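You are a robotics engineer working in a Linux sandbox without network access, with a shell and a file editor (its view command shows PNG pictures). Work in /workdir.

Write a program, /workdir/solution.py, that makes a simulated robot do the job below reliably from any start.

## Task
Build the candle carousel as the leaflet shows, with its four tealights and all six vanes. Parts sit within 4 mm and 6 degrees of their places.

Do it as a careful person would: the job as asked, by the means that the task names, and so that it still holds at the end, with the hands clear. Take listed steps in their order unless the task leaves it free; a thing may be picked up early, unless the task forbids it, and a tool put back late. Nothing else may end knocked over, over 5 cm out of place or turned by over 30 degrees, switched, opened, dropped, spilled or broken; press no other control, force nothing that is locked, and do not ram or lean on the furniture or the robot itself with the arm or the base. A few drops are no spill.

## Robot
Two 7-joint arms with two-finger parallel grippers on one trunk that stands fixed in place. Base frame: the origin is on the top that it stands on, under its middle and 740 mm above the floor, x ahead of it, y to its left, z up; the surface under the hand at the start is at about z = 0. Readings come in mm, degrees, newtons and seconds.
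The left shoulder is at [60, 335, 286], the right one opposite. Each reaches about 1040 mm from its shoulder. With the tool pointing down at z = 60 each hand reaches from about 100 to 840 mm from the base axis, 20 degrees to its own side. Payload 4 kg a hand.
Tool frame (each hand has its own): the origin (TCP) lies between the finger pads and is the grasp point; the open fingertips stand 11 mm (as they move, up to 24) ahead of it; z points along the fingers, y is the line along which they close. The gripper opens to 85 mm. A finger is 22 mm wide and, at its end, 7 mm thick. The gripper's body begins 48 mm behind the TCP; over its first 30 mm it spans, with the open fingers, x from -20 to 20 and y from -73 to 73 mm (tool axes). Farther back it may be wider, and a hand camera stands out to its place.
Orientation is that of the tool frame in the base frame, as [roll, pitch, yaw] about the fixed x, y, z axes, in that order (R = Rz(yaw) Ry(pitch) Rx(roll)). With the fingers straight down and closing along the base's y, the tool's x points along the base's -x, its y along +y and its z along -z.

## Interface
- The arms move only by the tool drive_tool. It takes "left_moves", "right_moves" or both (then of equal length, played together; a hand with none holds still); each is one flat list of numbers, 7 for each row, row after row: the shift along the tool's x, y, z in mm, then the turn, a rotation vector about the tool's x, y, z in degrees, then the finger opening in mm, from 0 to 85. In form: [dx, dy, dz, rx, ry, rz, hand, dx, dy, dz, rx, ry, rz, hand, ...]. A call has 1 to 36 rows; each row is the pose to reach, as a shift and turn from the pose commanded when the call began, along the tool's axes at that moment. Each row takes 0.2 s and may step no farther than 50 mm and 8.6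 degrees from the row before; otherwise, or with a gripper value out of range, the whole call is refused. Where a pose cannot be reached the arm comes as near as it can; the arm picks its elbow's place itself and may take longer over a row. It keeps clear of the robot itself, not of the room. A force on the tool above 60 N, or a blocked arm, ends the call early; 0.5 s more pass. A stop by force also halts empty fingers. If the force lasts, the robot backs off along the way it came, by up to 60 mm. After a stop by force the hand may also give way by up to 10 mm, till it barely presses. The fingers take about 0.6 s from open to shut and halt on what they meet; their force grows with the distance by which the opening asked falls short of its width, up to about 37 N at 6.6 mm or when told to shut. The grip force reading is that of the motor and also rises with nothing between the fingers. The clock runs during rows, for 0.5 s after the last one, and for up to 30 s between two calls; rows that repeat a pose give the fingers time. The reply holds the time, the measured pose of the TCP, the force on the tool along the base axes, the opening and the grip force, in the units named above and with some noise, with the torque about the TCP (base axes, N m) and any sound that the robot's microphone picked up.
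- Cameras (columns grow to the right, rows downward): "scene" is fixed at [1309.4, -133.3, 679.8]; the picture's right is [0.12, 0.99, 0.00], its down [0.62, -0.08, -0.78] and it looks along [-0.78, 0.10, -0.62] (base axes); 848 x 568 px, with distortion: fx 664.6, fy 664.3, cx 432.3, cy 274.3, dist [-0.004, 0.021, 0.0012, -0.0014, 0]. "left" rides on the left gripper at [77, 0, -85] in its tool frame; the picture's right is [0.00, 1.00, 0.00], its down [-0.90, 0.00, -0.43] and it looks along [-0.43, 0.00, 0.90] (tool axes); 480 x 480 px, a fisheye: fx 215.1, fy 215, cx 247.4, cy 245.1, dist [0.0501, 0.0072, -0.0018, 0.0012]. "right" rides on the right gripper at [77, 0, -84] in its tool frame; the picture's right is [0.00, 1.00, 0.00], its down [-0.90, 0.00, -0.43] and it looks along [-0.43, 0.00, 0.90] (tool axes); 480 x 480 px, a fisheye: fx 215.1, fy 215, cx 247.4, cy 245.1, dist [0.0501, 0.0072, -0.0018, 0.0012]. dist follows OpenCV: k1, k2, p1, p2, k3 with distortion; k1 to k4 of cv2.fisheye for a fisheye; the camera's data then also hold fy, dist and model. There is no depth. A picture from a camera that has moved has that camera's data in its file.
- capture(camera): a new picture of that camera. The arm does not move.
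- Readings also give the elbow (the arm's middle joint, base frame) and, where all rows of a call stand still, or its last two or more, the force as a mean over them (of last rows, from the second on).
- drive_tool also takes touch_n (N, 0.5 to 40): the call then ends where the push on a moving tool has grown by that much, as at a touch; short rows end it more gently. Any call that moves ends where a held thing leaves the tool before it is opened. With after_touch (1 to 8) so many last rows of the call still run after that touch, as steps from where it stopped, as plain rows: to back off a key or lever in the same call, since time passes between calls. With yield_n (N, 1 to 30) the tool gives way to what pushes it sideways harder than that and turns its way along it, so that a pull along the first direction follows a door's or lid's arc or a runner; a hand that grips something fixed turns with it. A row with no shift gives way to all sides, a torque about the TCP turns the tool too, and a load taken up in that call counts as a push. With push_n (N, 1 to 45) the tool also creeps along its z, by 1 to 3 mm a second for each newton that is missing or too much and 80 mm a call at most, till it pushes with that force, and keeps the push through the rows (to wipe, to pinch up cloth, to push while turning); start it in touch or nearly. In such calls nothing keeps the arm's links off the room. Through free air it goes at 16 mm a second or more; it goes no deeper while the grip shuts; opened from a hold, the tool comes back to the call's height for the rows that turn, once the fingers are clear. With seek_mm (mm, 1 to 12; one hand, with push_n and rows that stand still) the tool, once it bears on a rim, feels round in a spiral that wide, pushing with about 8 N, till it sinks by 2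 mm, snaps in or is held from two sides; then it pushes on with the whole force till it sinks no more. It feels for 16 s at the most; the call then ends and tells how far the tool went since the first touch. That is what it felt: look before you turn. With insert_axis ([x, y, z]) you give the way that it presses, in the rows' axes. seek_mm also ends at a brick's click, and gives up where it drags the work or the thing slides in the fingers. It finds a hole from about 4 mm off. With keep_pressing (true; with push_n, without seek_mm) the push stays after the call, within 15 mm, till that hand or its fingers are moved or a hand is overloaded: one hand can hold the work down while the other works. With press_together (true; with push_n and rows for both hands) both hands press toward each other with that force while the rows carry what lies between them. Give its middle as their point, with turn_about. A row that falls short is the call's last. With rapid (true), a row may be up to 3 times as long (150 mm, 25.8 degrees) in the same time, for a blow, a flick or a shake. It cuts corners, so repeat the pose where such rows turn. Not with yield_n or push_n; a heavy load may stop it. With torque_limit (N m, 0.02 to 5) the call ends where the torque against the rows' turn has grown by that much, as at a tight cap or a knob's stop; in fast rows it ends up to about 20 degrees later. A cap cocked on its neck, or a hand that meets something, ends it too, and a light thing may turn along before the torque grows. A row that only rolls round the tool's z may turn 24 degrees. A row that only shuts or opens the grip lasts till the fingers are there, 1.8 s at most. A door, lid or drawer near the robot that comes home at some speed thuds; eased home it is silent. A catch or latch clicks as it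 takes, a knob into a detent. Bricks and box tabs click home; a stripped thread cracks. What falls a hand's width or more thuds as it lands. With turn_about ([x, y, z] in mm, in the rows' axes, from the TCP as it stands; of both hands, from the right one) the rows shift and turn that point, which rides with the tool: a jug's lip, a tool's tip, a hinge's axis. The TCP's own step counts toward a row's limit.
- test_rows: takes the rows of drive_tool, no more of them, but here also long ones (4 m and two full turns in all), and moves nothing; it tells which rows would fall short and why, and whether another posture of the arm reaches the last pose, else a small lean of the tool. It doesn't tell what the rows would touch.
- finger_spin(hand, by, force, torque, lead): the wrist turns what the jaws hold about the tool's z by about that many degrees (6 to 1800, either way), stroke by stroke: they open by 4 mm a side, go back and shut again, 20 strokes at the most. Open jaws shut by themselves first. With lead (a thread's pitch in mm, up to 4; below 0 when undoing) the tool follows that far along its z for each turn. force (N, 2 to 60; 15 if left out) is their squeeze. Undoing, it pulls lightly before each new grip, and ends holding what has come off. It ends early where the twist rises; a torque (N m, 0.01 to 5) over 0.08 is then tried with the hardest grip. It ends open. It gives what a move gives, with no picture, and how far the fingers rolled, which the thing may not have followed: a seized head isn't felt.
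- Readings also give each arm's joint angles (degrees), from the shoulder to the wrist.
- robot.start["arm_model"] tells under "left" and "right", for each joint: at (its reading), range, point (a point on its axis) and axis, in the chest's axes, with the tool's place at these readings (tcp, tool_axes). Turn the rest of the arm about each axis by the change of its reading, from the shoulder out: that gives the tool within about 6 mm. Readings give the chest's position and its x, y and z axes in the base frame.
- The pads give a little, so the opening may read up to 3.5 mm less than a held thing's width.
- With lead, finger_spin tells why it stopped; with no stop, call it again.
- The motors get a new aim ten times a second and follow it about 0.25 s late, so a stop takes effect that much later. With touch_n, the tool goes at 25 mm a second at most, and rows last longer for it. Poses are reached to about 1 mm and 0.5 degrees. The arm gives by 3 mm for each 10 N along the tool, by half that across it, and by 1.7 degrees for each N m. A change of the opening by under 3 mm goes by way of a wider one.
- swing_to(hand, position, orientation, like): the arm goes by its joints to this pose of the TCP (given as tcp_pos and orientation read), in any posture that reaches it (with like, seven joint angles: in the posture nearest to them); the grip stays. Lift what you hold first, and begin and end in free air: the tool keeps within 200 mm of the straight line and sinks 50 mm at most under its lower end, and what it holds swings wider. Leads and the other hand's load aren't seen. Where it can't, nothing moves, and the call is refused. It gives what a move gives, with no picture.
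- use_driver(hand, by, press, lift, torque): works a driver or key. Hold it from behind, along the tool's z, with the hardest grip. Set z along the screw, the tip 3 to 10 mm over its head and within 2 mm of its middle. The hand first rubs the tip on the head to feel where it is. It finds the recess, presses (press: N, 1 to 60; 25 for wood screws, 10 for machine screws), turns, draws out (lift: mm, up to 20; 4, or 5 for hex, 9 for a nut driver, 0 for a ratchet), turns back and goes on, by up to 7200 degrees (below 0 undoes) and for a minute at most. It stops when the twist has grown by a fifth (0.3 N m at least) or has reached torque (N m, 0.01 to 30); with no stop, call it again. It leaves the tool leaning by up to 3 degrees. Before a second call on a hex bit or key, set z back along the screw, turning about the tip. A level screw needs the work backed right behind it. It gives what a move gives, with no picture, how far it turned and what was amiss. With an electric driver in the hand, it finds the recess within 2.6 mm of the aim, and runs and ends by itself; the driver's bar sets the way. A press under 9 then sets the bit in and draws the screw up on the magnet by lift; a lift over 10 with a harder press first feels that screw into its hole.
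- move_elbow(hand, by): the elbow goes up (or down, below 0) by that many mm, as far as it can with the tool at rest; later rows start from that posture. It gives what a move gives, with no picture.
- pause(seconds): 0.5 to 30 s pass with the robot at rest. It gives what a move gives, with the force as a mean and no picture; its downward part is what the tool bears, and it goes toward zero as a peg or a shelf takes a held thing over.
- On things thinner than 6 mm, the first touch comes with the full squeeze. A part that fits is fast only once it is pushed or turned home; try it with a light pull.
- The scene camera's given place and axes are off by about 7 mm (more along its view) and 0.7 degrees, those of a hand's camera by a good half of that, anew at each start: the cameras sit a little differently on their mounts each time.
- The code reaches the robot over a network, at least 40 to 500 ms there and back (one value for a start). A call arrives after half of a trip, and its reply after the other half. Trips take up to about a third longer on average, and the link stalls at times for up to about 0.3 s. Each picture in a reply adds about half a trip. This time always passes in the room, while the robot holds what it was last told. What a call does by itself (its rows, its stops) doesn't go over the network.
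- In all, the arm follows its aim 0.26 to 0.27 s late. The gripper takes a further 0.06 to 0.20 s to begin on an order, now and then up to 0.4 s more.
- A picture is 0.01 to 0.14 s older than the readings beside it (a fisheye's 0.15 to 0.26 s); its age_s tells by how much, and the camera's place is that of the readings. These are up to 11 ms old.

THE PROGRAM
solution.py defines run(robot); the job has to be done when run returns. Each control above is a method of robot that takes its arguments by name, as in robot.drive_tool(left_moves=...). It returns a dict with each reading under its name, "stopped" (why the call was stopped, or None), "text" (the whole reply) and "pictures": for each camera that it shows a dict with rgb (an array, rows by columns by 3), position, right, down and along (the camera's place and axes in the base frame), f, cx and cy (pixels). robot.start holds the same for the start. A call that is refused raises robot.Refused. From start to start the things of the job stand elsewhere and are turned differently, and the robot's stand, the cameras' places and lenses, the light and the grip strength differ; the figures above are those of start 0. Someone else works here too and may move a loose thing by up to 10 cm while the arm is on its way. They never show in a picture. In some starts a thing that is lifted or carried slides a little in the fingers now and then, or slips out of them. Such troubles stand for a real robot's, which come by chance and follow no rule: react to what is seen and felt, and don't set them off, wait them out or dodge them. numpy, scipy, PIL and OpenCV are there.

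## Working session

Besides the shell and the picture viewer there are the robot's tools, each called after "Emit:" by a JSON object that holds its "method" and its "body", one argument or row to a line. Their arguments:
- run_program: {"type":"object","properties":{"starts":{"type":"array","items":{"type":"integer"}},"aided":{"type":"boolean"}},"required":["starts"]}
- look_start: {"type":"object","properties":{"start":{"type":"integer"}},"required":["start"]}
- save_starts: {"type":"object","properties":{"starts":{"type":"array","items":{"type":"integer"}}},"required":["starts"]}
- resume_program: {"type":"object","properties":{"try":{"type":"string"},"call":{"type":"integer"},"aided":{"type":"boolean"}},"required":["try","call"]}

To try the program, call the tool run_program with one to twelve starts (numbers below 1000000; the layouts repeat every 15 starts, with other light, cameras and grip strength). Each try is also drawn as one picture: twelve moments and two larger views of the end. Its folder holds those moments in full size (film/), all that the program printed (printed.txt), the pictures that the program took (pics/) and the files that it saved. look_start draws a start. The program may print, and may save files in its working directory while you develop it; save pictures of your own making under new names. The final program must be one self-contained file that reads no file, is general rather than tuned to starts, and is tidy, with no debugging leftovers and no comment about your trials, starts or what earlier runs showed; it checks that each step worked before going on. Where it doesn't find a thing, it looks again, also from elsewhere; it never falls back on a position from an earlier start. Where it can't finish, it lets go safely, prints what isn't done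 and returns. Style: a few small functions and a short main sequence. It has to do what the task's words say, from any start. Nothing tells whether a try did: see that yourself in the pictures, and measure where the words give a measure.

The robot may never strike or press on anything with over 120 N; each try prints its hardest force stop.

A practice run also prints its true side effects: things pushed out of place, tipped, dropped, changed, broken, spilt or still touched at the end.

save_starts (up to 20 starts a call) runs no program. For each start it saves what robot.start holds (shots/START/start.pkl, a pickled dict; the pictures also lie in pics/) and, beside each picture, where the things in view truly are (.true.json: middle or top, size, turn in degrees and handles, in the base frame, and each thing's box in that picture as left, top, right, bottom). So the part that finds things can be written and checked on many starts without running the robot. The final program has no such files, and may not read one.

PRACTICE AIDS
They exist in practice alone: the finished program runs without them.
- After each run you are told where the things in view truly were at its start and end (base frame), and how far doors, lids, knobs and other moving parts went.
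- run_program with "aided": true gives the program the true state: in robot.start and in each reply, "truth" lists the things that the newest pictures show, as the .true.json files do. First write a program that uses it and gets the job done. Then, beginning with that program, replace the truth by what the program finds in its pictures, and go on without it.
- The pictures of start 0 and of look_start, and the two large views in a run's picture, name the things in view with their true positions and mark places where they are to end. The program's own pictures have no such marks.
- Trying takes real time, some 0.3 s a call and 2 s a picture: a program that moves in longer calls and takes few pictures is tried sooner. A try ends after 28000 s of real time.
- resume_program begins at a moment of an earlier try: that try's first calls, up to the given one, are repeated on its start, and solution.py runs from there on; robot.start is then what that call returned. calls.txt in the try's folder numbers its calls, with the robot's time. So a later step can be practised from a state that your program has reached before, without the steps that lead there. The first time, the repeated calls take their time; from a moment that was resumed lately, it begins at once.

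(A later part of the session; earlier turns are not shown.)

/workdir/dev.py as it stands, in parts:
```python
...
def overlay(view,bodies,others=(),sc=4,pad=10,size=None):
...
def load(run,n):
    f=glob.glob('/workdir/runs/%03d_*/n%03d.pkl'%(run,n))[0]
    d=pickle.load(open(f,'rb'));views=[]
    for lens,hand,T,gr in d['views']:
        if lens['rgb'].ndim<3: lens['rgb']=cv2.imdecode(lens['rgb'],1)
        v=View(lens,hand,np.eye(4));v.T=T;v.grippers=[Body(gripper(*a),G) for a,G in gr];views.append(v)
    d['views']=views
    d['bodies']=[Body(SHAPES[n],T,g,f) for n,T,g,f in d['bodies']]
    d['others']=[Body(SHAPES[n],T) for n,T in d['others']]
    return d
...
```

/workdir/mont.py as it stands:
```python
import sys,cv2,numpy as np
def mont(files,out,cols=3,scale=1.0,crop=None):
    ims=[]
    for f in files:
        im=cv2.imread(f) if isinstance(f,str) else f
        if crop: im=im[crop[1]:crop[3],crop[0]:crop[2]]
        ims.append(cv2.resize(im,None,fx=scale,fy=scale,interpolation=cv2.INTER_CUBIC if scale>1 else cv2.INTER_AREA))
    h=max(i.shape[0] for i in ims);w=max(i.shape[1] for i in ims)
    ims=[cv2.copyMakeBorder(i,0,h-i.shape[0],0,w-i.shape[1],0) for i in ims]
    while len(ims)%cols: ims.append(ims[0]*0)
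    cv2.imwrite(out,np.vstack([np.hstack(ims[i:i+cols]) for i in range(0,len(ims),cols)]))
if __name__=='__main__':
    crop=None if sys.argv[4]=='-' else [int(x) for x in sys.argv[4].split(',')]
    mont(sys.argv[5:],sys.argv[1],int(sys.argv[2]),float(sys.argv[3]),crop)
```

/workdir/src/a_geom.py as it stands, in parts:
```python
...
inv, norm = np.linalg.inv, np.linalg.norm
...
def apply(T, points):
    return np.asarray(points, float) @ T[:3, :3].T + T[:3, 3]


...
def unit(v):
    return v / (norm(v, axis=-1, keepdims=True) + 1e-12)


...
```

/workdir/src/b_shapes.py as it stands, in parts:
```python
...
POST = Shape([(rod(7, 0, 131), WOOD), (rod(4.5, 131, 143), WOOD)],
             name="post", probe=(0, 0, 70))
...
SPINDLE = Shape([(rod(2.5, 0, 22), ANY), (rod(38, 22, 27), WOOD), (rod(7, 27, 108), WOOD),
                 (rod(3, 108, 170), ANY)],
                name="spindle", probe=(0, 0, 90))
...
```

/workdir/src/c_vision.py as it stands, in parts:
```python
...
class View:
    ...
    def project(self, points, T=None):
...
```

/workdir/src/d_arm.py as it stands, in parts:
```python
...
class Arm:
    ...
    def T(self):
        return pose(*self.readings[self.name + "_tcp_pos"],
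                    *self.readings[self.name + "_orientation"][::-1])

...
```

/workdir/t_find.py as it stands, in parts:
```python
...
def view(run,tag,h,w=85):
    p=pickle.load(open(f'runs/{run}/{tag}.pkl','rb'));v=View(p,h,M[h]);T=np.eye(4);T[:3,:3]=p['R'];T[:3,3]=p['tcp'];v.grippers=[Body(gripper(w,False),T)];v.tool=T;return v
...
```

Emit:
{"method": "run_program", "body": {
  "starts": [0,1],
  "aided": true
}}

```text
start 0: the program crashed; ended at 291 s after 152 calls; force stops 0; side effects: none; picture: runs/008_start0/film.png
truly, at the start (base frame, mm): carousel base middle [489.0, 20.0, 21.0], turned 144.0 degrees; carousel vane middle [827.0, -200.0, 22.0], turned -36.0 degrees; carousel vane middle [800.0, -238.0, 22.0], turned -36.0 degrees; carousel vane middle [773.0, -275.0, 22.0], turned -36.0 degrees; carousel vane middle [747.0, -312.0, 22.0], turned -36.0 degrees; carousel vane middle [720.0, -350.0, 22.0], turned -36.0 degrees; carousel vane middle [693.0, -387.0, 22.0], turned -36.0 degrees; carousel tealight middle [731.0, -143.0, 17.0], turned 144.0 degrees; carousel tealight middle [690.0, -200.0, 17.0], turned 144.0 degrees; carousel tealight middle [649.0, -257.0, 17.0], turned 144.0 degrees; carousel tealight middle [608.0, -314.0, 17.0], turned 144.0 degrees; carousel post middle [147.0, 175.0, 81.0], turned 150.0 degrees; carousel post middle [185.0, 240.0, 81.0], turned 150.0 degrees; carousel spindle middle [228.0, 134.0, 96.0], turned 150.0 degrees; carousel bridge middle [369.0, 220.0, 27.0], turned -120.0 degrees; carousel hub middle [290.0, 283.0, 32.0], turned 150.0 degrees
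truly, at the end (base frame, mm): carousel base middle [489.0, 20.0, 21.0], turned 144.0 degrees; carousel vane middle [827.0, -200.0, 22.0], turned -36.0 degrees; carousel vane middle [800.0, -238.0, 22.0], turned -36.0 degrees; carousel vane middle [773.0, -275.0, 22.0], turned -36.0 degrees; carousel vane middle [747.0, -312.0, 22.0], turned -36.0 degrees; carousel vane middle [720.0, -350.0, 22.0], turned -36.0 degrees; carousel vane middle [693.0, -387.0, 22.0], turned -36.0 degrees; carousel tealight middle [416.0, 1.0, 28.0], turned 119.0 degrees; carousel tealight middle [495.0, -57.0, 28.0], turned 139.0 degrees; carousel tealight middle [562.0, 38.0, 28.0], turned -161.0 degrees; carousel tealight middle [484.0, 95.0, 28.0], turned 169.0 degrees; carousel post middle [536.0, -14.0, 92.0], turned -76.0 degrees; carousel post middle [442.0, 53.0, 92.0], turned -176.0 degrees; carousel spindle middle [323.0, 84.0, 84.0], turned 151.0 degrees; carousel bridge middle [369.0, 220.0, 27.0], turned -120.0 degrees; carousel hub middle [290.0, 282.0, 32.0], turned 150.0 degrees
 t0 was (441.8 51.9 21.7 | 34.3 -0.3 -0.0)
## CHECKPOINT call 144: tealight tealight tealight tealight post post
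  c145 t280/477 l n9 d[-134.8 -187.4   28.2] p[227.4 132.9 231.4] o[-150.    -0.1   -0.1] F[-0.2  0.6 -0.3] w30.2 j-79   
## pre-grasp [n27] | spindle (227.0 132.9 10.2 | -0.0 0.2 -0.1) s0.86 TRUE d[-0.2  1.   0.8] y150 t0 was (227.3 133.4 10.2 | -0.0 0.2 -0.1)
  c147 t282/480 l n3 d[-0.5  0.3 15. ] p[225.5 131.7 215. ] o[-150.1   -0.1   -0.1] F[ 0.4 -0.2  0.2] w30.2 j-79   
  c148 t283/482 l n1 d[ 1.6 -0.2  0.6] p[227.  132.  214.7] o[-150.    -0.1   -0.1] F[0.  0.5 0.6] w30.2 j-79   
  c149 t286/484 l n5 d[-1.6  0.2 48.4] p[224.  131.8 166.2] o[-150.1   -0.1   -0.1] F[ 0.1 -0.3  0.2] w30.2 j-80 touch_n=6  
  c150 t287/486 l n1 d[0. 0. 0.] p[224.1 131.8 166.4] o[-150.1   -0.1   -0.1] F[-0.2 -0.2  1. ] w6.0 j-80   
  c151 t289/491 l n6 d[  0.   0. -30.] p[225.5 131.6 195.9] o[-150.1   -0.1    0. ] F[-0.3 -0.4 -0.4] w6.0 j-80   
  c152 t291/494 l n14 d[166.  230.4 -15. ] p[357.2  77.1 339.6] o[-148.4   -0.2   -0.1] F[-0.3  1.4 -2.9] w0.1 j-71  row 8: the held thing left the tool; the commanded pose is now the measured one 
Traceback (most recent call last):
  File "solution.py", line 1012, in run
    _run(_Spy(robot))
    ~~~~^^^^^^^^^^^^^
  File "solution.py", line 921, in run
    fit(bench, left, SPINDLE, on_base(0, 0, 24), 18, 80)
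    ~~~^^^^^^^^^^^^^^^^^^^^^^^^^^^^^^^^^^^^^^^^^^^^^^^^^
  File "solution.py", line 1007, in fit
    r = _fit(bench, *a, **k)
  File "solution.py", line 907, in fit
    insert(bench, arm, lambda: place(turn), depth, **options)
    ~~~~~~^^^^^^^^^^^^^^^^^^^^^^^^^^^^^^^^^^^^^^^^^^^^^^^^^^^
  File "solution.py", line 872, in insert
    travel(bench, arm, over())
    ~~~~~~^^^^^^^^^^^^^^^^^^^^
  File "solution.py", line 664, in travel
    arm.go(*[shifted(P, (0, 0, max(0, z - P[2, 3]))) for P, z in zip(line, heights)], T)
    ~~~~~~^^^^^^^^^^^^^^^^^^^^^^^^^^^^^^^^^^^^^^^^^^^^^^^^^^^^^^^^^^^^^^^^^^^^^^^^^^^^^^
  File "solution.py", line 550, in go
    stopped = self.drive(poses[1:-1] + [last @ twist(ease * k) for k in (0.25, 0.05, 0)])
  File "solution.py", line 516, in drive
    raise Dropped(f"the {self.load.shape.name} slipped out of the fingers")
<run_path>.Dropped: the spindle slipped out of the fingers

start 1: the program ran to its end; ended at 280 s after 163 calls; force stops 0; side effects: none; picture: runs/008_start1/film.png
truly, at the start (base frame, mm): carousel base middle [517.0, 12.0, 21.0], turned 133.0 degrees; carousel vane middle [800.0, -122.0, 22.0], turned -37.0 degrees; carousel vane middle [772.0, -159.0, 22.0], turned -37.0 degrees; carousel vane middle [745.0, -195.0, 22.0], turned -37.0 degrees; carousel vane middle [717.0, -232.0, 22.0], turned -37.0 degrees; carousel vane middle [689.0, -269.0, 22.0], turned -37.0 degrees; carousel vane middle [661.0, -305.0, 22.0], turned -37.0 degrees; carousel tealight middle [705.0, -63.0, 17.0], turned 143.0 degrees; carousel tealight middle [663.0, -118.0, 17.0], turned 143.0 degrees; carousel tealight middle [621.0, -174.0, 17.0], turned 143.0 degrees; carousel tealight middle [578.0, -230.0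, 17.0], turned 143.0 degrees; carousel post middle [147.0, 236.0, 81.0], turned 128.0 degrees; carousel post middle [206.0, 282.0, 81.0], turned 128.0 degrees; carousel spindle middle [206.0, 168.0, 96.0], turned 128.0 degrees; carousel bridge middle [370.0, 193.0, 27.0], turned -142.0 degrees; carousel hub middle [320.0, 281.0, 32.0], turned 128.0 degrees
truly, at the end (base frame, mm): carousel base middle [517.0, 12.0, 21.0], turned 133.0 degrees; carousel vane middle [800.0, -122.0, 22.0], turned -37.0 degrees; carousel vane middle [772.0, -159.0, 22.0], turned -37.0 degrees; carousel vane middle [745.0, -195.0, 22.0], turned -37.0 degrees; carousel vane middle [717.0, -232.0, 22.0], turned -37.0 degrees; carousel vane middle [689.0, -269.0, 22.0], turned -37.0 degrees; carousel vane middle [661.0, -305.0, 22.0], turned -37.0 degrees; carousel tealight middle [442.0, 8.0, 28.0], turned 136.0 degrees; carousel tealight middle [508.0, -63.0, 28.0], turned 136.0 degrees; carousel tealight middle [593.0, 16.0, 28.0], turned 136.0 degrees; carousel tealight middle [527.0, 88.0, 28.0], turned 146.0 degrees; carousel post middle [477.0, 54.0, 92.0], turned 159.0 degrees; carousel post middle [557.0, -30.0, 92.0], turned 149.0 degrees; carousel spindle middle [517.0, 12.0, 107.0], turned 129.0 degrees; carousel bridge middle [369.0, 194.0, 27.0], turned -143.0 degrees; carousel hub middle [320.0, 283.0, 32.0], turned 127.0 degrees
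37   
  c141 t252/449 l n10 d[-23.8   0.4 -69. ] p[480.2  55.4 219.2] o[-162.5  -18.7    0.3] F[ 0.6 -0.8  0.4] w34.4 j-39   
## released [n27] | post (478.4 55.0 18.5 | 32.9 -0.5 -0.2) s0.86 TRUE d[-0.8 -0.9  2. ] y159 t0 was (479.0 54.0 18.4 | 32.9 -0.2 -0.1)
## CHECKPOINT call 144: tealight tealight tealight tealight post post
  c145 t256/456 l n11 d[-218.7 -191.6   63.7] p[206.  170.5 230.6] o[-165.3    0.    -0. ] F[-0.1  0.2 -0.1] w30.4 j-60   
## pre-grasp [n28] | spindle (204.5 170.6 10.5 | -0.0 0.2 0.1) s0.83 TRUE d[ 1.3 -1.5  0.5] y128 t0 was (205.0 169.0 10.5 | 0.0 0.1 0.1)
  c147 t258/459 l n3 d[ 0.  -1.8 15. ] p[204.9 171.4 215.1] o[-165.4    0.    -0.1] F[0.5 0.1 1.1] w30.4 j-60   
  c148 t260/463 l n5 d[ 0. -0. 49.] p[204.4 171.6 165.5] o[-165.4    0.    -0.1] F[ 0.  -0.2 -0.4] w30.4 j-62 touch_n=6  
  c149 t262/465 l n1 d[0. 0. 0.] p[204.5 171.3 165.4] o[-165.3    0.     0.2] F[ 0.8 -1.1  0.2] w5.7 j-61   
  c150 t263/468 l n6 d[  0.   0. -30.] p[205. 171. 196.] o[-165.4    0.    -0. ] F[ 0.2 -0.8 -0.8] w5.7 j-61   
  c151 t267/475 l n17 d[260.9 233.3 -13.7] p[517.2  11.6 208.6] o[-162.7    0.     0.2] F[-0.4  0.8 -1.7] w5.7 j-51   
## sight [n29] | spindle (517.5 12.0 54.1 | 2.7 0.2 -0.0) s0.77 TRUE d[ 0.2 -0.  -0.1] y129 t0 | base (516.9 12.4 0.1 | 133.2 0.1 0.1) s0.83 TRUE d[ 0.1 -0.4 -0.1] y133 t0 was (517.2 11.0 53.6 | 2.7 0.1 -0.2)
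  c154 t269/480 l n2 d[-1.2  0.  10.1] p[515.8  11.6 199.3] o[-162.7    0.     0.2] F[-0.1 -1.   0. ] w5.7 j-51   
  c155 t270/481 l n1 d[ 0.3 -0.1  0.1] p[515.6  11.4 198.8] o[-162.7    0.     0.2] F[-0.1 -0.1 -1.8] w5.7 j-51   
  c156 t270/482 l n1 d[ 0.4 -0.1 -0.1] p[515.7  11.4 198.9] o[-162.7    0.     0.2] F[ 0.  -0.4 -1.1] w5.7 j-51   
  c157 t271/483 l n1 d[ 0.4 -0.1 -0.1] p[517.   11.9 198.5] o[-162.7    0.     0.2] F[-0.4  0.2 -0.4] w5.7 j-51   
## aimed, off [ 0.4 -0.1 19.9]
  c158 t275/489 l n18 d[-0.1 -0.2 34.6] p[516.8  11.9 176.3] o[-162.7    0.     0.2] F[-1.   1.   0.6] w5.7 j-51 touch_n=4 row 15: TOUCH 
## short -2.3, off [ 0.2 -0.1 -2.3]
  c159 t276/492 l n1 d[-0. -0. -0.] p[516.8  11.9 176.2] o[-162.7    0.     0.2] F[-0.5 -0.5  0.7] w30.0 j-51   
  c160 t278/494 l n9 d[  0.2   0.4 -69. ] p[516.5  11.2 245.2] o[-162.7    0.     0.2] F[ 0.2 -0.3 -0.5] w30.0 j-51   
## released [n30] | spindle (516.7 12.7 21.3 | 2.7 -0.1 0.0) s0.82 TRUE d[ 0.4 -0.7  0.7] y129 t0 was (517.1 12.3 21.8 | 2.7 0.2 -0.0)
## CHECKPOINT call 163: tealight tealight tealight tealight post post spindle
real time 499
```

```bash
cd /workdir; grep -v '^  c' runs/008_start0/printed.txt | cut -c1-420
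```

```text
## calibrate (1.9 -2.9 2.5 | -0.0 0.1 0.3) [n1] | base (489.5 18.6 0.2 | 144.1 0.0 -0.1) s0.93 TRUE d[-0.5  1.4 -0.2] y144 t0
## scan [n2] | hub (290.8 281.2 8.4 | 29.7 0.0 -0.0) s0.97 TRUE d[-0.8  1.8  0.6] y150 t0
## scan [n3] | bridge (369.4 218.0 20.7 | 59.7 0.0 0.1) s0.94 TRUE d[-0.4  2.   0.3] y-120 t0
## scan [n4] | spindle (227.3 133.4 10.2 | -0.0 0.2 -0.1) s0.87 TRUE d[0.5 0.5 0.8] y150 t0
## scan [n5] | post (147.5 174.4 8.6 | 0.0 0.0 0.0) s0.77 TRUE d[-0.5  0.7  0.9] y150 t0 | post (185.1 238.3 8.7 | -0.0 0.0 -0.1) s0.67 TRUE d[-0.2  1.7  0.8] y150 t0
## calibrate (-5.6 1.5 -0.9 | 0.2 0.1 -0.1) [n6] | base (489.4 19.4 0.6 | 144.4 0.0 -0.1) s0.92 TRUE d[-0.4  0.7 -0.6] y144 t0
## scan [n7] | tealight (648.3 -257.6 9.0 | -0.0 -0.0 0.0) s0.96 TRUE d[0.7 0.6 0.1] y144 t0 | tealight (730.3 -144.3 9.0 | -0.0 -0.0 0.0) s0.93 TRUE d[0.7 1.3 0.1] y144 t0 | tealight (607.3 -315.0 8.7 | -0.0 -0.0 0.0) s0.90 TRUE d[0.7 1.  0.3] y144 t0 | tealight (689.6 -201.1 8.8 | 0.0 -0.0 -0.0) s0.88 TRUE d[0.4 1.1 0.2] y144 t0
## scan [n8] | vane (734.3 -247.6 11.5 | -35.7 3.0 0.0) s0.88 TRUE d[ 0.8 -0.1 -0.4] y-36 t4 | vane (707.3 -284.5 11.6 | -35.6 3.0 0.0) s0.85 TRUE d[ 1.8 -0.3 -0.4] y-36 t3 | vane (787.0 -173.0 11.7 | -35.8 3.0 -0.0) s0.84 TRUE d[ 2.2  0.2 -0.5] y-36 t4 | vane (760.4 -210.1 11.7 | -35.7 3.0 -0.0) s0.83 TRUE d[ 1.7 -0.7 -0.5] y-36 t4 | vane (680.9 -322.0 11.6 | -35.5 3.0 0.0) s0.79 TRUE d[ 1.1 -0.9 -0.4] y-36 t3 | van
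## CHECKPOINT call 29: 
## pre-grasp [n9] | tealight (730.3 -143.4 9.0 | -0.0 0.0 -0.0) s0.90 TRUE d[0.7 0.4 0. ] y144 t0 was (730.3 -144.3 9.0 | -0.0 -0.0 0.0)
## sight [n10] | tealight (415.5 1.1 37.1 | -25.6 -0.0 0.3) s0.87 TRUE d[ 0.5 -0.1 -0. ] y119 t0 | base (489.2 19.4 0.4 | 144.5 0.1 -0.1) s0.74 TRUE d[-0.2  0.6 -0.4] y144 t0 was (415.6 1.1 37.3 | -25.6 -0.1 0.3)
## aimed, off [-0.2  0.6  7.1]
## short 1.2, off [0.  1.  1.2]
## released [n11] | tealight (416.0 1.6 20.3 | -25.6 -0.0 0.4) s0.89 TRUE d[ 0.1 -0.6 -0.2] y119 t0 was (415.6 1.3 20.4 | -25.6 -0.0 0.3)
## CHECKPOINT call 46: tealight
## pre-grasp [n12] | tealight (689.7 -200.6 8.9 | -0.0 0.0 -0.0) s0.91 TRUE d[0.3 0.6 0.2] y144 t0 was (689.6 -201.1 8.8 | 0.0 -0.0 -0.0)
## sight [n13] | tealight (497.4 -55.4 36.9 | -5.4 -0.1 0.0) s0.89 TRUE d[0.6 0.4 0.2] y139 t0 | base (489.3 19.6 0.3 | 144.4 0.1 -0.1) s0.77 TRUE d[-0.2  0.4 -0.3] y144 t0 was (497.1 -55.4 36.3 | -5.4 -0.1 0.0)
## aimed, off [ 0.1 -0.4  6.7]
## short 0.9, off [ 0.  -0.8  0.9]
## released [n14] | tealight (495.0 -56.7 20.5 | -5.4 -0.0 0.1) s0.86 TRUE d[ 0.  -0.3 -0.5] y139 t0 was (495.1 -57.0 20.1 | -5.4 -0.1 0.0)
## CHECKPOINT call 62: tealight tealight
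## pre-grasp [n15] | tealight (648.9 -257.3 9.0 | -0.0 0.0 -0.0) s0.91 TRUE d[0.1 0.3 0.1] y144 t0 was (648.3 -257.6 9.0 | -0.0 -0.0 0.0)
## sight [n16] | tealight (563.1 38.9 39.6 | 54.5 -0.1 -0.1) s0.90 TRUE d[-0.1  0.1 -0.5] y-161 t0 | base (489.0 19.5 0.3 | 144.4 0.1 -0.1) s0.74 TRUE d[ 0.   0.5 -0.3] y144 t0 was (562.9 38.8 38.1 | 54.5 -0.1 -0.1)
## aimed, off [1.1 0.4 7.7]
## short 1.8, off [-0.3  0.1  1.8]
## released [n17] | tealight (562.4 38.4 21.2 | 54.4 -0.1 -0.0) s0.84 TRUE d[-0.3  0.6 -1.2] y-161 t0 was (562.3 38.5 21.3 | 54.4 -0.1 -0.1)
## CHECKPOINT call 81: tealight tealight tealight
## pre-grasp [n18] | tealight (608.2 -313.9 8.8 | -0.0 0.0 0.0) s0.93 TRUE d[-0.2 -0.1  0.3] y144 t0 was (607.3 -315.0 8.7 | -0.0 -0.0 0.0)
## sight [n19] | tealight (481.0 95.1 37.0 | 24.4 -0.1 0.0) s0.92 TRUE d[ 0.  -0.1 -1. ] y169 t0 | base (489.1 19.5 0.3 | 144.3 0.1 -0.1) s0.75 TRUE d[-0.1  0.5 -0.3] y144 t0 was (480.8 95.2 36.2 | 24.4 -0.1 0.0)
## aimed, off [-0.1  0.4  7.4]
## short 1.8, off [1.2 0.2 1.8]
## released [n20] | tealight (484.4 95.6 20.9 | 24.5 -0.0 -0.1) s0.86 TRUE d[-0.4 -0.6 -0.9] y169 t0 was (484.6 95.5 21.0 | 24.5 -0.0 -0.1)
## CHECKPOINT call 99: tealight tealight tealight tealight
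## pre-grasp [n21] | post (147.1 172.5 8.5 | 0.0 0.1 0.1) s0.68 TRUE d[-0.2  2.6  1. ] y150 t0 was (147.5 174.4 8.6 | 0.0 0.0 0.0)
## sight [n22] | post (533.9 -17.3 45.5 | 134.0 0.1 0.3) s0.79 TRUE d[-0.2 -0.   2. ] y-76 t0 | base (489.8 18.9 0.1 | 144.2 0.1 -0.1) s0.85 TRUE d[-0.8  1.1 -0.1] y144 t0 was (535.4 -14.7 47.5 | 134.0 -0.0 -0.1)
## aimed, off [-0.2 -0.8 17.8]
## short -2.4, off [-0.5 -0.4 -2.4]
## pressed short -2.4
## pressed short -2.6
## released [n23] | post (537.0 -15.1 17.7 | 134.1 0.2 0.2) s0.82 TRUE d[-1.   0.8  2.8] y-76 t0 was (537.1 -15.7 17.6 | 134.1 0.1 0.0)
## CHECKPOINT call 124: tealight tealight tealight tealight post
## pre-grasp [n24] | post (186.6 237.5 8.7 | -0.0 0.0 -0.2) s0.69 TRUE d[-2.6  2.3  0.8] y150 t0 was (185.1 238.3 8.7 | -0.0 0.0 -0.1)
## sight [n25] | post (441.2 51.2 50.3 | 34.3 -0.5 0.2) s0.74 TRUE d[ 0.2  0.4 -1.8] y-176 t1 | base (489.7 18.7 0.1 | 144.2 0.1 -0.1) s0.83 TRUE d[-0.7  1.3 -0.1] y144 t0 was (442.8 52.2 48.0 | 34.3 -0.1 0.1)
## aimed, off [-0.5 -0.3 18.1]
## short 1.9, off [ 0.1 -0.4  1.9]
## pressed short 1.9
## pressed short 1.7
## released [n26] | post (442.3 52.3 21.6 | 34.3 0.3 0.1) s0.78 TRUE d[-0.7  0.5 -1.1] y-176 t0 was (441.8 51.9 21.7 | 34.3 -0.3 -0.0)
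## CHECKPOINT call 144: tealight tealight tealight tealight post post
## pre-grasp [n27] | spindle (227.0 132.9 10.2 | -0.0 0.2 -0.1) s0.86 TRUE d[-0.2  1.   0.8] y150 t0 was (227.3 133.4 10.2 | -0.0 0.2 -0.1)
Traceback (most recent call last):
  File "solution.py", line 1012, in run
    _run(_Spy(robot))
    ~~~~^^^^^^^^^^^^^
  File "solution.py", line 921, in run
    fit(bench, left, SPINDLE, on_base(0, 0, 24), 18, 80)
    ~~~^^^^^^^^^^^^^^^^^^^^^^^^^^^^^^^^^^^^^^^^^^^^^^^^^
  File "solution.py", line 1007, in fit
    r = _fit(bench, *a, **k)
  File "solution.py", line 907, in fit
    insert(bench, arm, lambda: place(turn), depth, **options)
    ~~~~~~^^^^^^^^^^^^^^^^^^^^^^^^^^^^^^^^^^^^^^^^^^^^^^^^^^^
  File "solution.py", line 872, in insert
    travel(bench, arm, over())
    ~~~~~~^^^^^^^^^^^^^^^^^^^^
  File "solution.py", line 664, in travel
    arm.go(*[shifted(P, (0, 0, max(0, z - P[2, 3]))) for P, z in zip(line, heights)], T)
    ~~~~~~^^^^^^^^^^^^^^^^^^^^^^^^^^^^^^^^^^^^^^^^^^^^^^^^^^^^^^^^^^^^^^^^^^^^^^^^^^^^^^
  File "solution.py", line 550, in go
    stopped = self.drive(poses[1:-1] + [last @ twist(ease * k) for k in (0.25, 0.05, 0)])
  File "solution.py", line 516, in drive
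    raise Dropped(f"the {self.load.shape.name} slipped out of the fingers")
<run_path>.Dropped: the spindle slipped out of the fingers
```

View /workdir/runs/008_start0/film.png

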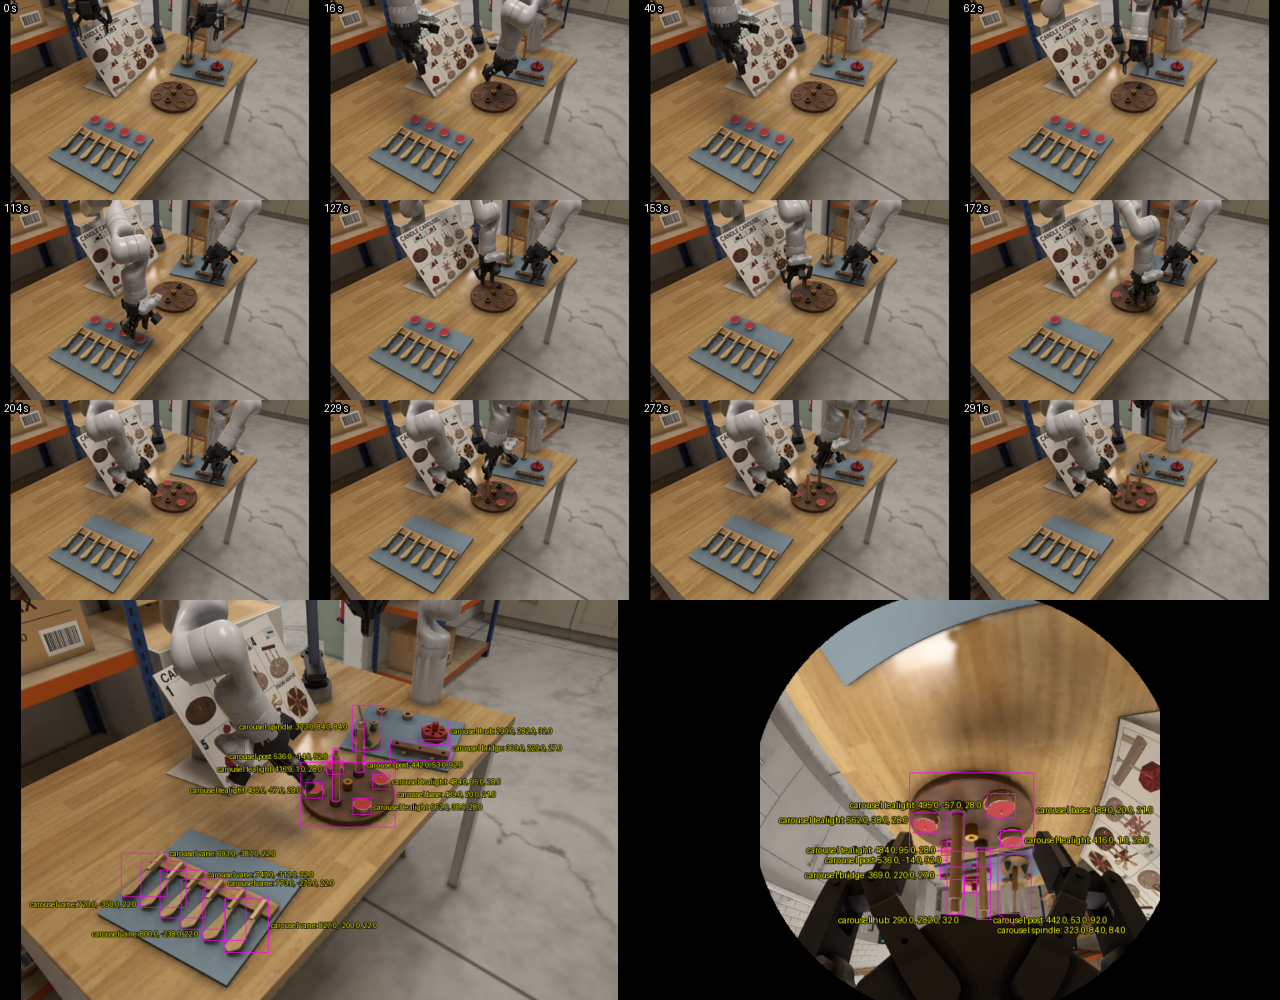

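```bash
cd /workdir && grep -v '^  c' runs/008_start1/printed.txt | grep -v CHECK | cut -c1-230 | sed -n '1,6p;26,60p'; sed -n '/c10[0-9] /,/c125 /p' runs/008_start0/printed.txt | grep '^  c' | cut -c1-150
```

```text
## calibrate (0.7 2.9 -5.7 | 0.2 0.2 -0.3) [n1] | base (516.4 12.9 0.6 | 133.2 -0.0 0.1) s0.93 TRUE d[ 0.6 -0.9 -0.6] y133 t0
## scan [n2] | hub (319.3 282.1 8.6 | 7.6 -0.0 -0.0) s0.96 TRUE d[ 0.7 -1.1  0.4] y128 t0
## scan [n3] | bridge (368.5 193.9 20.8 | 37.7 0.0 0.1) s0.90 TRUE d[ 1.5 -0.9  0.2] y-142 t0
## scan [n4] | spindle (205.0 169.0 10.5 | 0.0 0.1 0.1) s0.80 TRUE d[ 0.8 -0.8  0.5] y128 t0
## scan [n5] | post (205.8 282.5 8.7 | -0.0 -0.0 0.1) s0.71 TRUE d[ 0.3 -0.4  0.8] y128 t0 | post (148.5 237.0 9.0 | -0.0 -0.1 0.1) s0.61 TRUE d[-1.4 -1.   0.5] y128 t0
## calibrate (-1.4 2.4 -1.1 | -0.0 0.2 -0.6) [n6] | base (517.1 12.2 0.7 | 133.3 0.1 0.1) s0.95 TRUE d[-0.1 -0.2 -0.7] y133 t0
## released [n18] | tealight (592.5 16.2 21.2 | -6.7 0.0 0.1) s0.88 TRUE d[-0.5 -0.2 -1.1] y136 t0 was (592.6 16.3 21.2 | -6.7 -0.0 0.1)
## pre-grasp [n19] | tealight (578.0 -229.1 8.9 | -0.0 0.1 0.0) s0.93 TRUE d[-0.  -0.9  0.2] y143 t0 was (577.6 -229.7 8.8 | -0.0 -0.0 0.0)
## sight [n20] | tealight (526.2 89.0 36.6 | 3.1 0.1 0.1) s0.87 TRUE d[ 0.8 -0.  -0.6] y146 t0 | base (516.7 12.0 0.2 | 133.2 0.1 0.1) s0.74 TRUE d[ 0.3 -0.1 -0.2] y133 t0 was (526.3 88.8 35.6 | 3.1 0.1 0.1)
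## aimed, off [0.3 0.3 6.9]
## short 1.7, off [0.2 0.4 1.7]
## released [n21] | tealight (526.2 88.0 20.4 | 3.2 0.1 0.0) s0.83 TRUE d[-0.2 -0.  -0.4] y146 t0 was (526.0 88.0 20.7 | 3.2 0.1 0.0)
## pre-grasp [n22] | post (201.9 281.5 8.7 | -0.0 -0.0 0.1) s0.69 TRUE d[4.1 0.6 0.8] y128 t0 was (205.8 282.5 8.7 | -0.0 -0.0 0.1)
## sight [n23] | post (557.8 -26.4 47.3 | 22.8 0.5 -0.1) s0.77 TRUE d[0.6 0.1 0.2] y150 t0 | base (516.7 13.2 0.1 | 133.2 0.1 0.1) s0.84 TRUE d[ 0.3 -1.3 -0.1] y133 t0 was (554.5 -29.1 47.4 | 22.8 0.2 0.1)
## aimed, off [-0.9  0.3 16.7]
## short -0.4, off [-0.2 -0.6 -0.4]
## pressed short -0.5
## pressed short -0.7
## released [n24] | post (556.4 -28.8 19.2 | 22.9 0.2 -0.1) s0.83 TRUE d[ 0.3 -1.4  1.3] y149 t0 was (557.0 -29.7 19.4 | 22.9 -0.1 -0.2)
## pre-grasp [n25] | post (148.0 237.8 9.1 | -0.0 -0.2 0.1) s0.64 TRUE d[-0.8 -0.7  0.4] y128 t0 was (148.5 237.0 9.0 | -0.0 -0.1 0.1)
## sight [n26] | post (473.8 54.4 45.0 | 32.9 1.4 0.2) s0.64 TRUE d[-0.5 -0.2  1.5] y160 t1 | base (517.4 12.3 0.2 | 133.1 0.1 0.1) s0.85 TRUE d[-0.4 -0.3 -0.2] y133 t0 was (476.2 54.7 46.4 | 32.9 0.2 -0.3)
## aimed, off [ 0.1 -0.1 17.1]
## short -1.5, off [-0.2  0.1 -1.5]
## pressed short -1.5
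## pressed short -1.7
## released [n27] | post (478.4 55.0 18.5 | 32.9 -0.5 -0.2) s0.86 TRUE d[-0.8 -0.9  2. ] y159 t0 was (479.0 54.0 18.4 | 32.9 -0.2 -0.1)
## pre-grasp [n28] | spindle (204.5 170.6 10.5 | -0.0 0.2 0.1) s0.83 TRUE d[ 1.3 -1.5  0.5] y128 t0 was (205.0 169.0 10.5 | 0.0 0.1 0.1)
## sight [n29] | spindle (517.5 12.0 54.1 | 2.7 0.2 -0.0) s0.77 TRUE d[ 0.2 -0.  -0.1] y129 t0 | base (516.9 12.4 0.1 | 133.2 0.1 0.1) s0.83 TRUE d[ 0.1 -0.4 -0.1] y133 t0 was (517.2 11.0 53.6 | 2.7 0.1 -0.2)
## aimed, off [ 0.4 -0.1 19.9]
## short -2.3, off [ 0.2 -0.1 -2.3]
## released [n30] | spindle (516.7 12.7 21.3 | 2.7 -0.1 0.0) s0.82 TRUE d[ 0.4 -0.7  0.7] y129 t0 was (517.1 12.3 21.8 | 2.7 0.2 -0.0)
real time 499
  c100 t204/347 r n13 d[ 56.6 211.7 -49.2] p[ 575.  -102.2  135.8] o[124.3 -24.9  -0.2] F[ 0.4  0.5 -1.1] w85.0 j-53   
  c101 t210/354 l n20 d[ -25.3 -267.2 -117. ] p[205.3 170.1 225. ] o[135.9 -12.8   0.1] F[-1.1 -0.4  0.5] w33.6 j-3   
  c102 t212/356 l n7 d[-37.5  41.   30.6] p[146.6 171.1 204.3] o[105.2  -9.9  -0. ] F[-0.1 -0.1  0.2] w33.6 j10   
  c104 t214/360 l n3 d[ 4.4  0.8 14.5] p[145.1 170.9 187.7] o[105.1 -10.   -0. ] F[-0.3  0.2 -0.2] w33.6 j8   
  c105 t215/361 l n1 d[ 0.6 -1.7  0.3] p[147.7 170.6 187.8] o[105.2  -9.9  -0. ] F[ 0.2  0.1 -0.8] w33.6 j9   
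  c106 t217/364 l n6 d[ 8.6  1.7 51.9] p[146.  169.9 135.7] o[105.2 -10.   -0. ] F[-0.7 -0.5 -0.4] w33.6 j2 touch_n=6  
  c107 t219/368 l n1 d[ 0. -0.  0.] p[146.2 169.9 135.9] o[105.2  -9.9  -0.2] F[0.9 0.2 0.8] w13.6 j2   
  c108 t221/371 l n6 d[ -5.2  -0.  -29.5] p[146.8 169.9 165.8] o[105.2  -9.9   0. ] F[-0.6 -0.3 -0.2] w13.6 j6   
  c109 t225/380 l n20 d[ 221.  -270.5  -64.8] p[468.2  21.1 191.4] o[-144.4   -9.7   -0.1] F[-0.1 -0.5 -0.1] w13.6 j-61   
  c110 t227/383 l n6 d[38.8 66.4  8.4] p[536.3 -13.2 174.7] o[-120.8   -9.8   -0.1] F[-0.8  0.4 -0.4] w13.6 j-81   
  c113 t229/390 l n2 d[3.  0.8 7.2] p[537.7 -12.4 167.2] o[-120.8   -9.8   -0. ] F[-0.5  0.1 -0.7] w13.6 j-81   
  c114 t230/393 l n1 d[ 0.7  0.1 -0. ] p[537.6 -12.4 167.2] o[-120.8   -9.8   -0. ] F[ 0.  -0.3  0.6] w13.6 j-81   
  c115 t231/394 l n1 d[ 0.7  0.1 -0. ] p[538.8 -11.4 166. ] o[-120.8   -9.8   -0. ] F[-0.2  0.2  0.8] w13.6 j-80   
  c116 t232/396 l n1 d[ 0.2 -0.  -0.3] p[538.8 -11.6 167.2] o[-120.8   -9.8   -0. ] F[ 0.5  0.7 -0.2] w13.6 j-81   
  c117 t235/401 l n16 d[ 5.2 -0.  31.2] p[538.4 -11.4 147. ] o[-120.8   -9.7   -0. ] F[-0.3  0.2  0.3] w13.6 j-80 touch_n=4 row 13: TOUCH 
  c118 t237/405 l n9 d[ 2.9 -0.  17.3] p[538.9 -11.6 147. ] o[-120.8   -9.7   -0.1] F[-0.1  0.   0.6] w13.6 j-80 touch_n=10 row 5: TOUCH 
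  c119 t240/409 l n9 d[ 2.9 -0.  17.3] p[538.9 -12.1 146.8] o[-120.7   -9.5    0. ] F[ 0.7 -0.2  0.7] w13.6 j-80 touch_n=22 row 9: TOUCH 
  c120 t241/411 l n1 d[0. 0. 0.] p[537.7 -10.9 146.4] o[-120.7   -9.5   -0.1] F[ 0.1  0.4 -0.2] w34.3 j-80   
  c121 t244/414 l n10 d[-11.9   0.  -72. ] p[540.  -12.  219.9] o[-120.7   -9.5    0. ] F[-0.1 -0.6 -0.1] w34.3 j-83   
  c125 t249/423 l n14 d[  37.5 -429.2   11. ] p[186.1 236.7 204. ] o[-179.9  -15.3   -0.1] F[-0.1  0.1  0.1] w34.3 j-20   
```

```bash
cd /workdir && sed -i "s#glob.glob('/workdir/runs/%03d_\*/n%03d.pkl'%(run,n))\[0\]#glob.glob('/workdir/runs/%s/n%03d.pkl'%('%03d_*'%run if isinstance(run,int) else run,n))[0]#" dev.py && python3 -c "
from dev import *
ims=[]
for run,n in (('008_start1',22),('008_start0',24),('008_start1',23),('008_start1',27),('008_start1',30)):
    d=load(run,n)
    for v in d['views']: ims.append(overlay(v,d['bodies'][:1],d['others']+d['bodies'][1:],size=620,pad=22))
h=620
W=[np.pad(i,((0,h+2-i.shape[0]),(0,4),(0,0))) for i in ims]
r1=np.hstack(W[:4]);r2=np.hstack(W[4:]);w=max(r1.shape[1],r2.shape[1])
cv2.imwrite('v/a.png',np.vstack([np.pad(r,((0,0),(0,w-r.shape[1]),(0,0))) for r in (r1,r2)]))
"
```

```text
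(no output)
```

View /workdir/v/a.png

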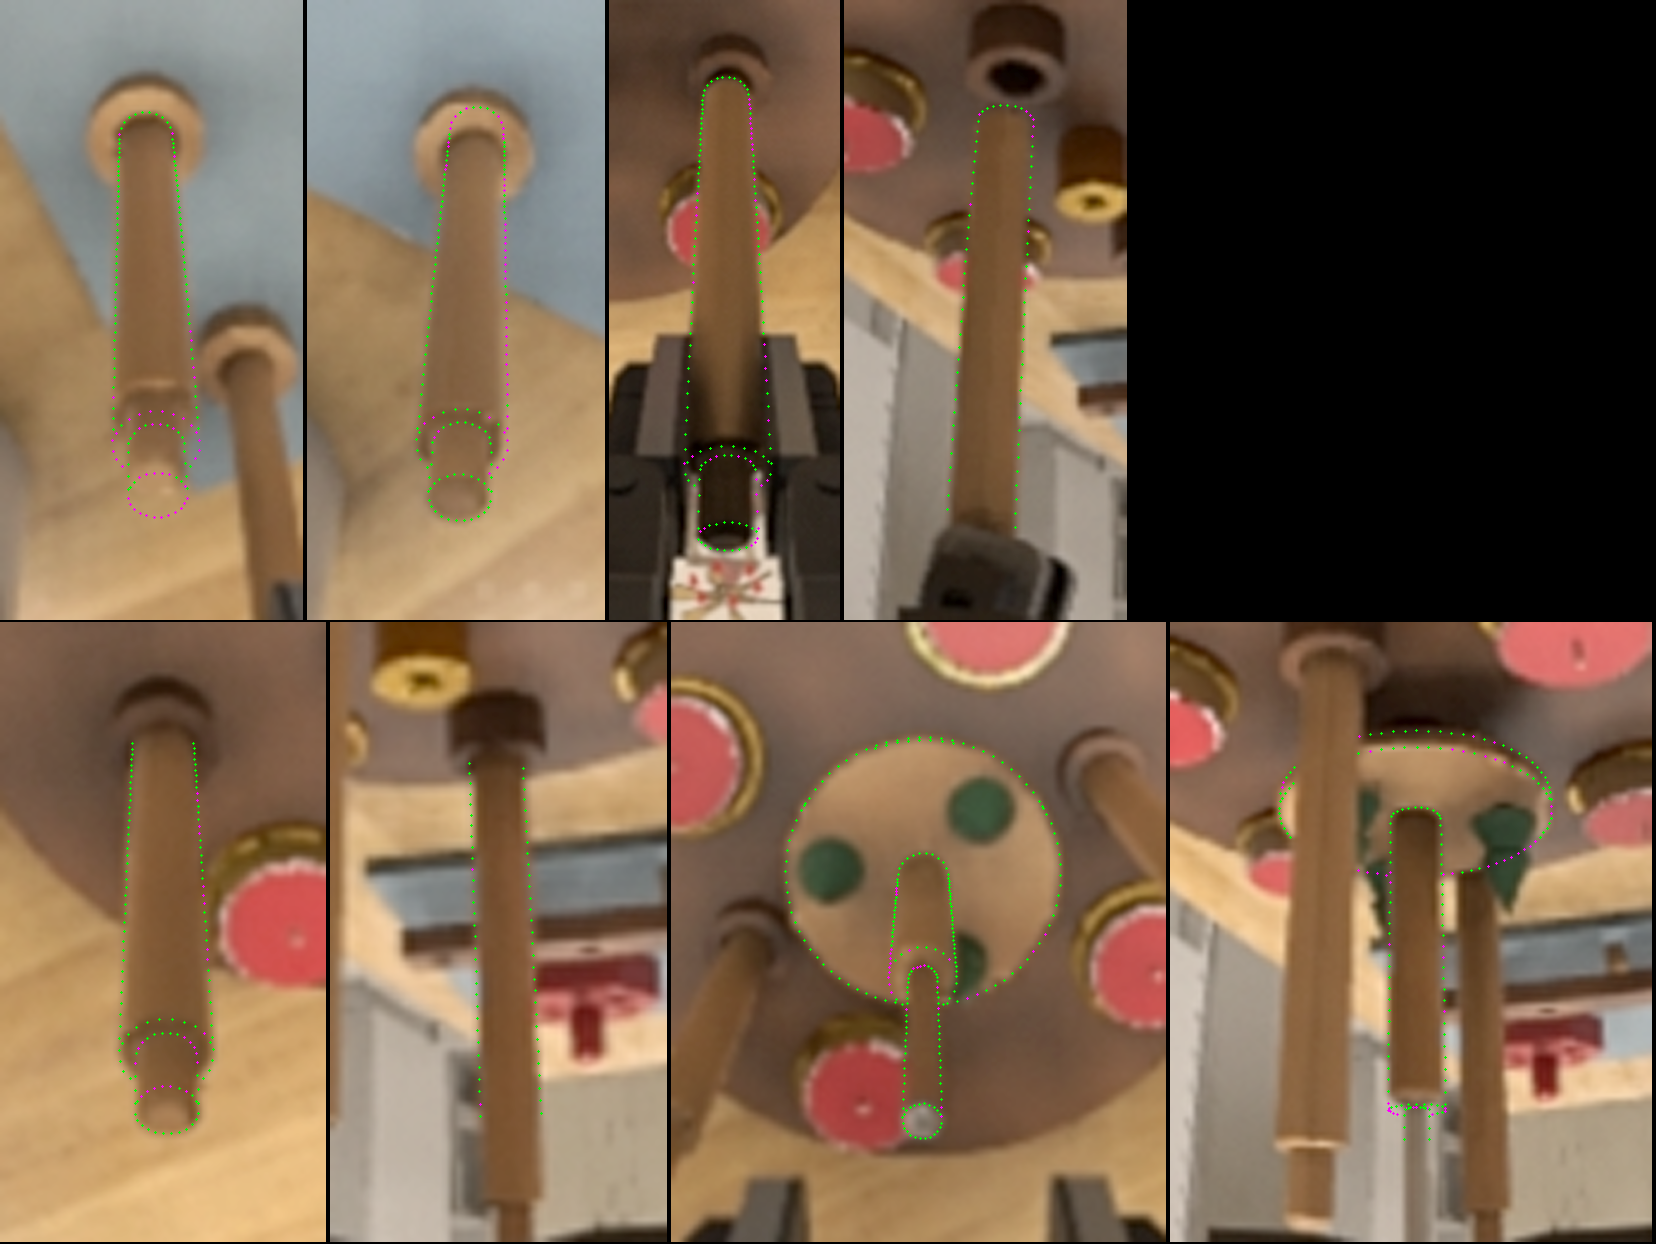

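```bash
cd /workdir && cat > ticks.py <<'EOF'
from dev import *
def side(view,T,z0,z1,half=14,sc=8,r=0):
    """rectified picture of the plane through the z axis of T that faces the camera"""
    e=apply(inv(T),view.eye);n=unit(e*[1,1,0]);u=np.array([-n[1],n[0],0])
    a,z=np.meshgrid(np.arange(-half,half,1/sc),np.arange(z1,z0,-1/sc))
    P=apply(T,a[...,None]*u+z[...,None]*np.array([0,0,1.])+r*n)
    im=cv2.remap(view.rgb[...,::-1].copy(),view.project(P).astype(np.float32),None,cv2.INTER_CUBIC).clip(0,255)
    im=(255*(im/255)**.8).astype(np.uint8)
    for zz in range(int(z0)+1,int(z1)):
        y=int((z1-zz)*sc);cv2.line(im,(0,y),(14 if zz%5==0 else 6,y),(0,255,0),1)
        if zz%5==0: cv2.putText(im,str(zz),(16,y+4),0,.4,(0,255,0))
    for aa in range(-half,half+1):
        x=int((aa+half)*sc);cv2.line(im,(x,0),(x,12 if aa%5==0 else 5),(0,255,0),1)
    return im
EOF
python3 -c "
from ticks import *
ims=[]
for run,n,k in (('008_start1',24,0),('008_start0',23,0),('008_start1',30,0)):
    d=load(run,n);b=d['bodies'][k];T=b.T.copy();T[2,3]=20 if b.shape is POST else 22
    ims.append(side(d['views'][1],T,95 if b.shape is SPINDLE else 100,175 if b.shape is SPINDLE else 180))
d=load('008_start1',29);ims.append(side(d['views'][1],d['bodies'][0].T,-15,65,half=44))
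d=load('008_start0',22);T=d['bodies'][0].T;ims.append(side(d['views'][1],T,-35,45))
cv2.imwrite('v/a.png',np.hstack(ims))
"
```

```text
(no output)
```

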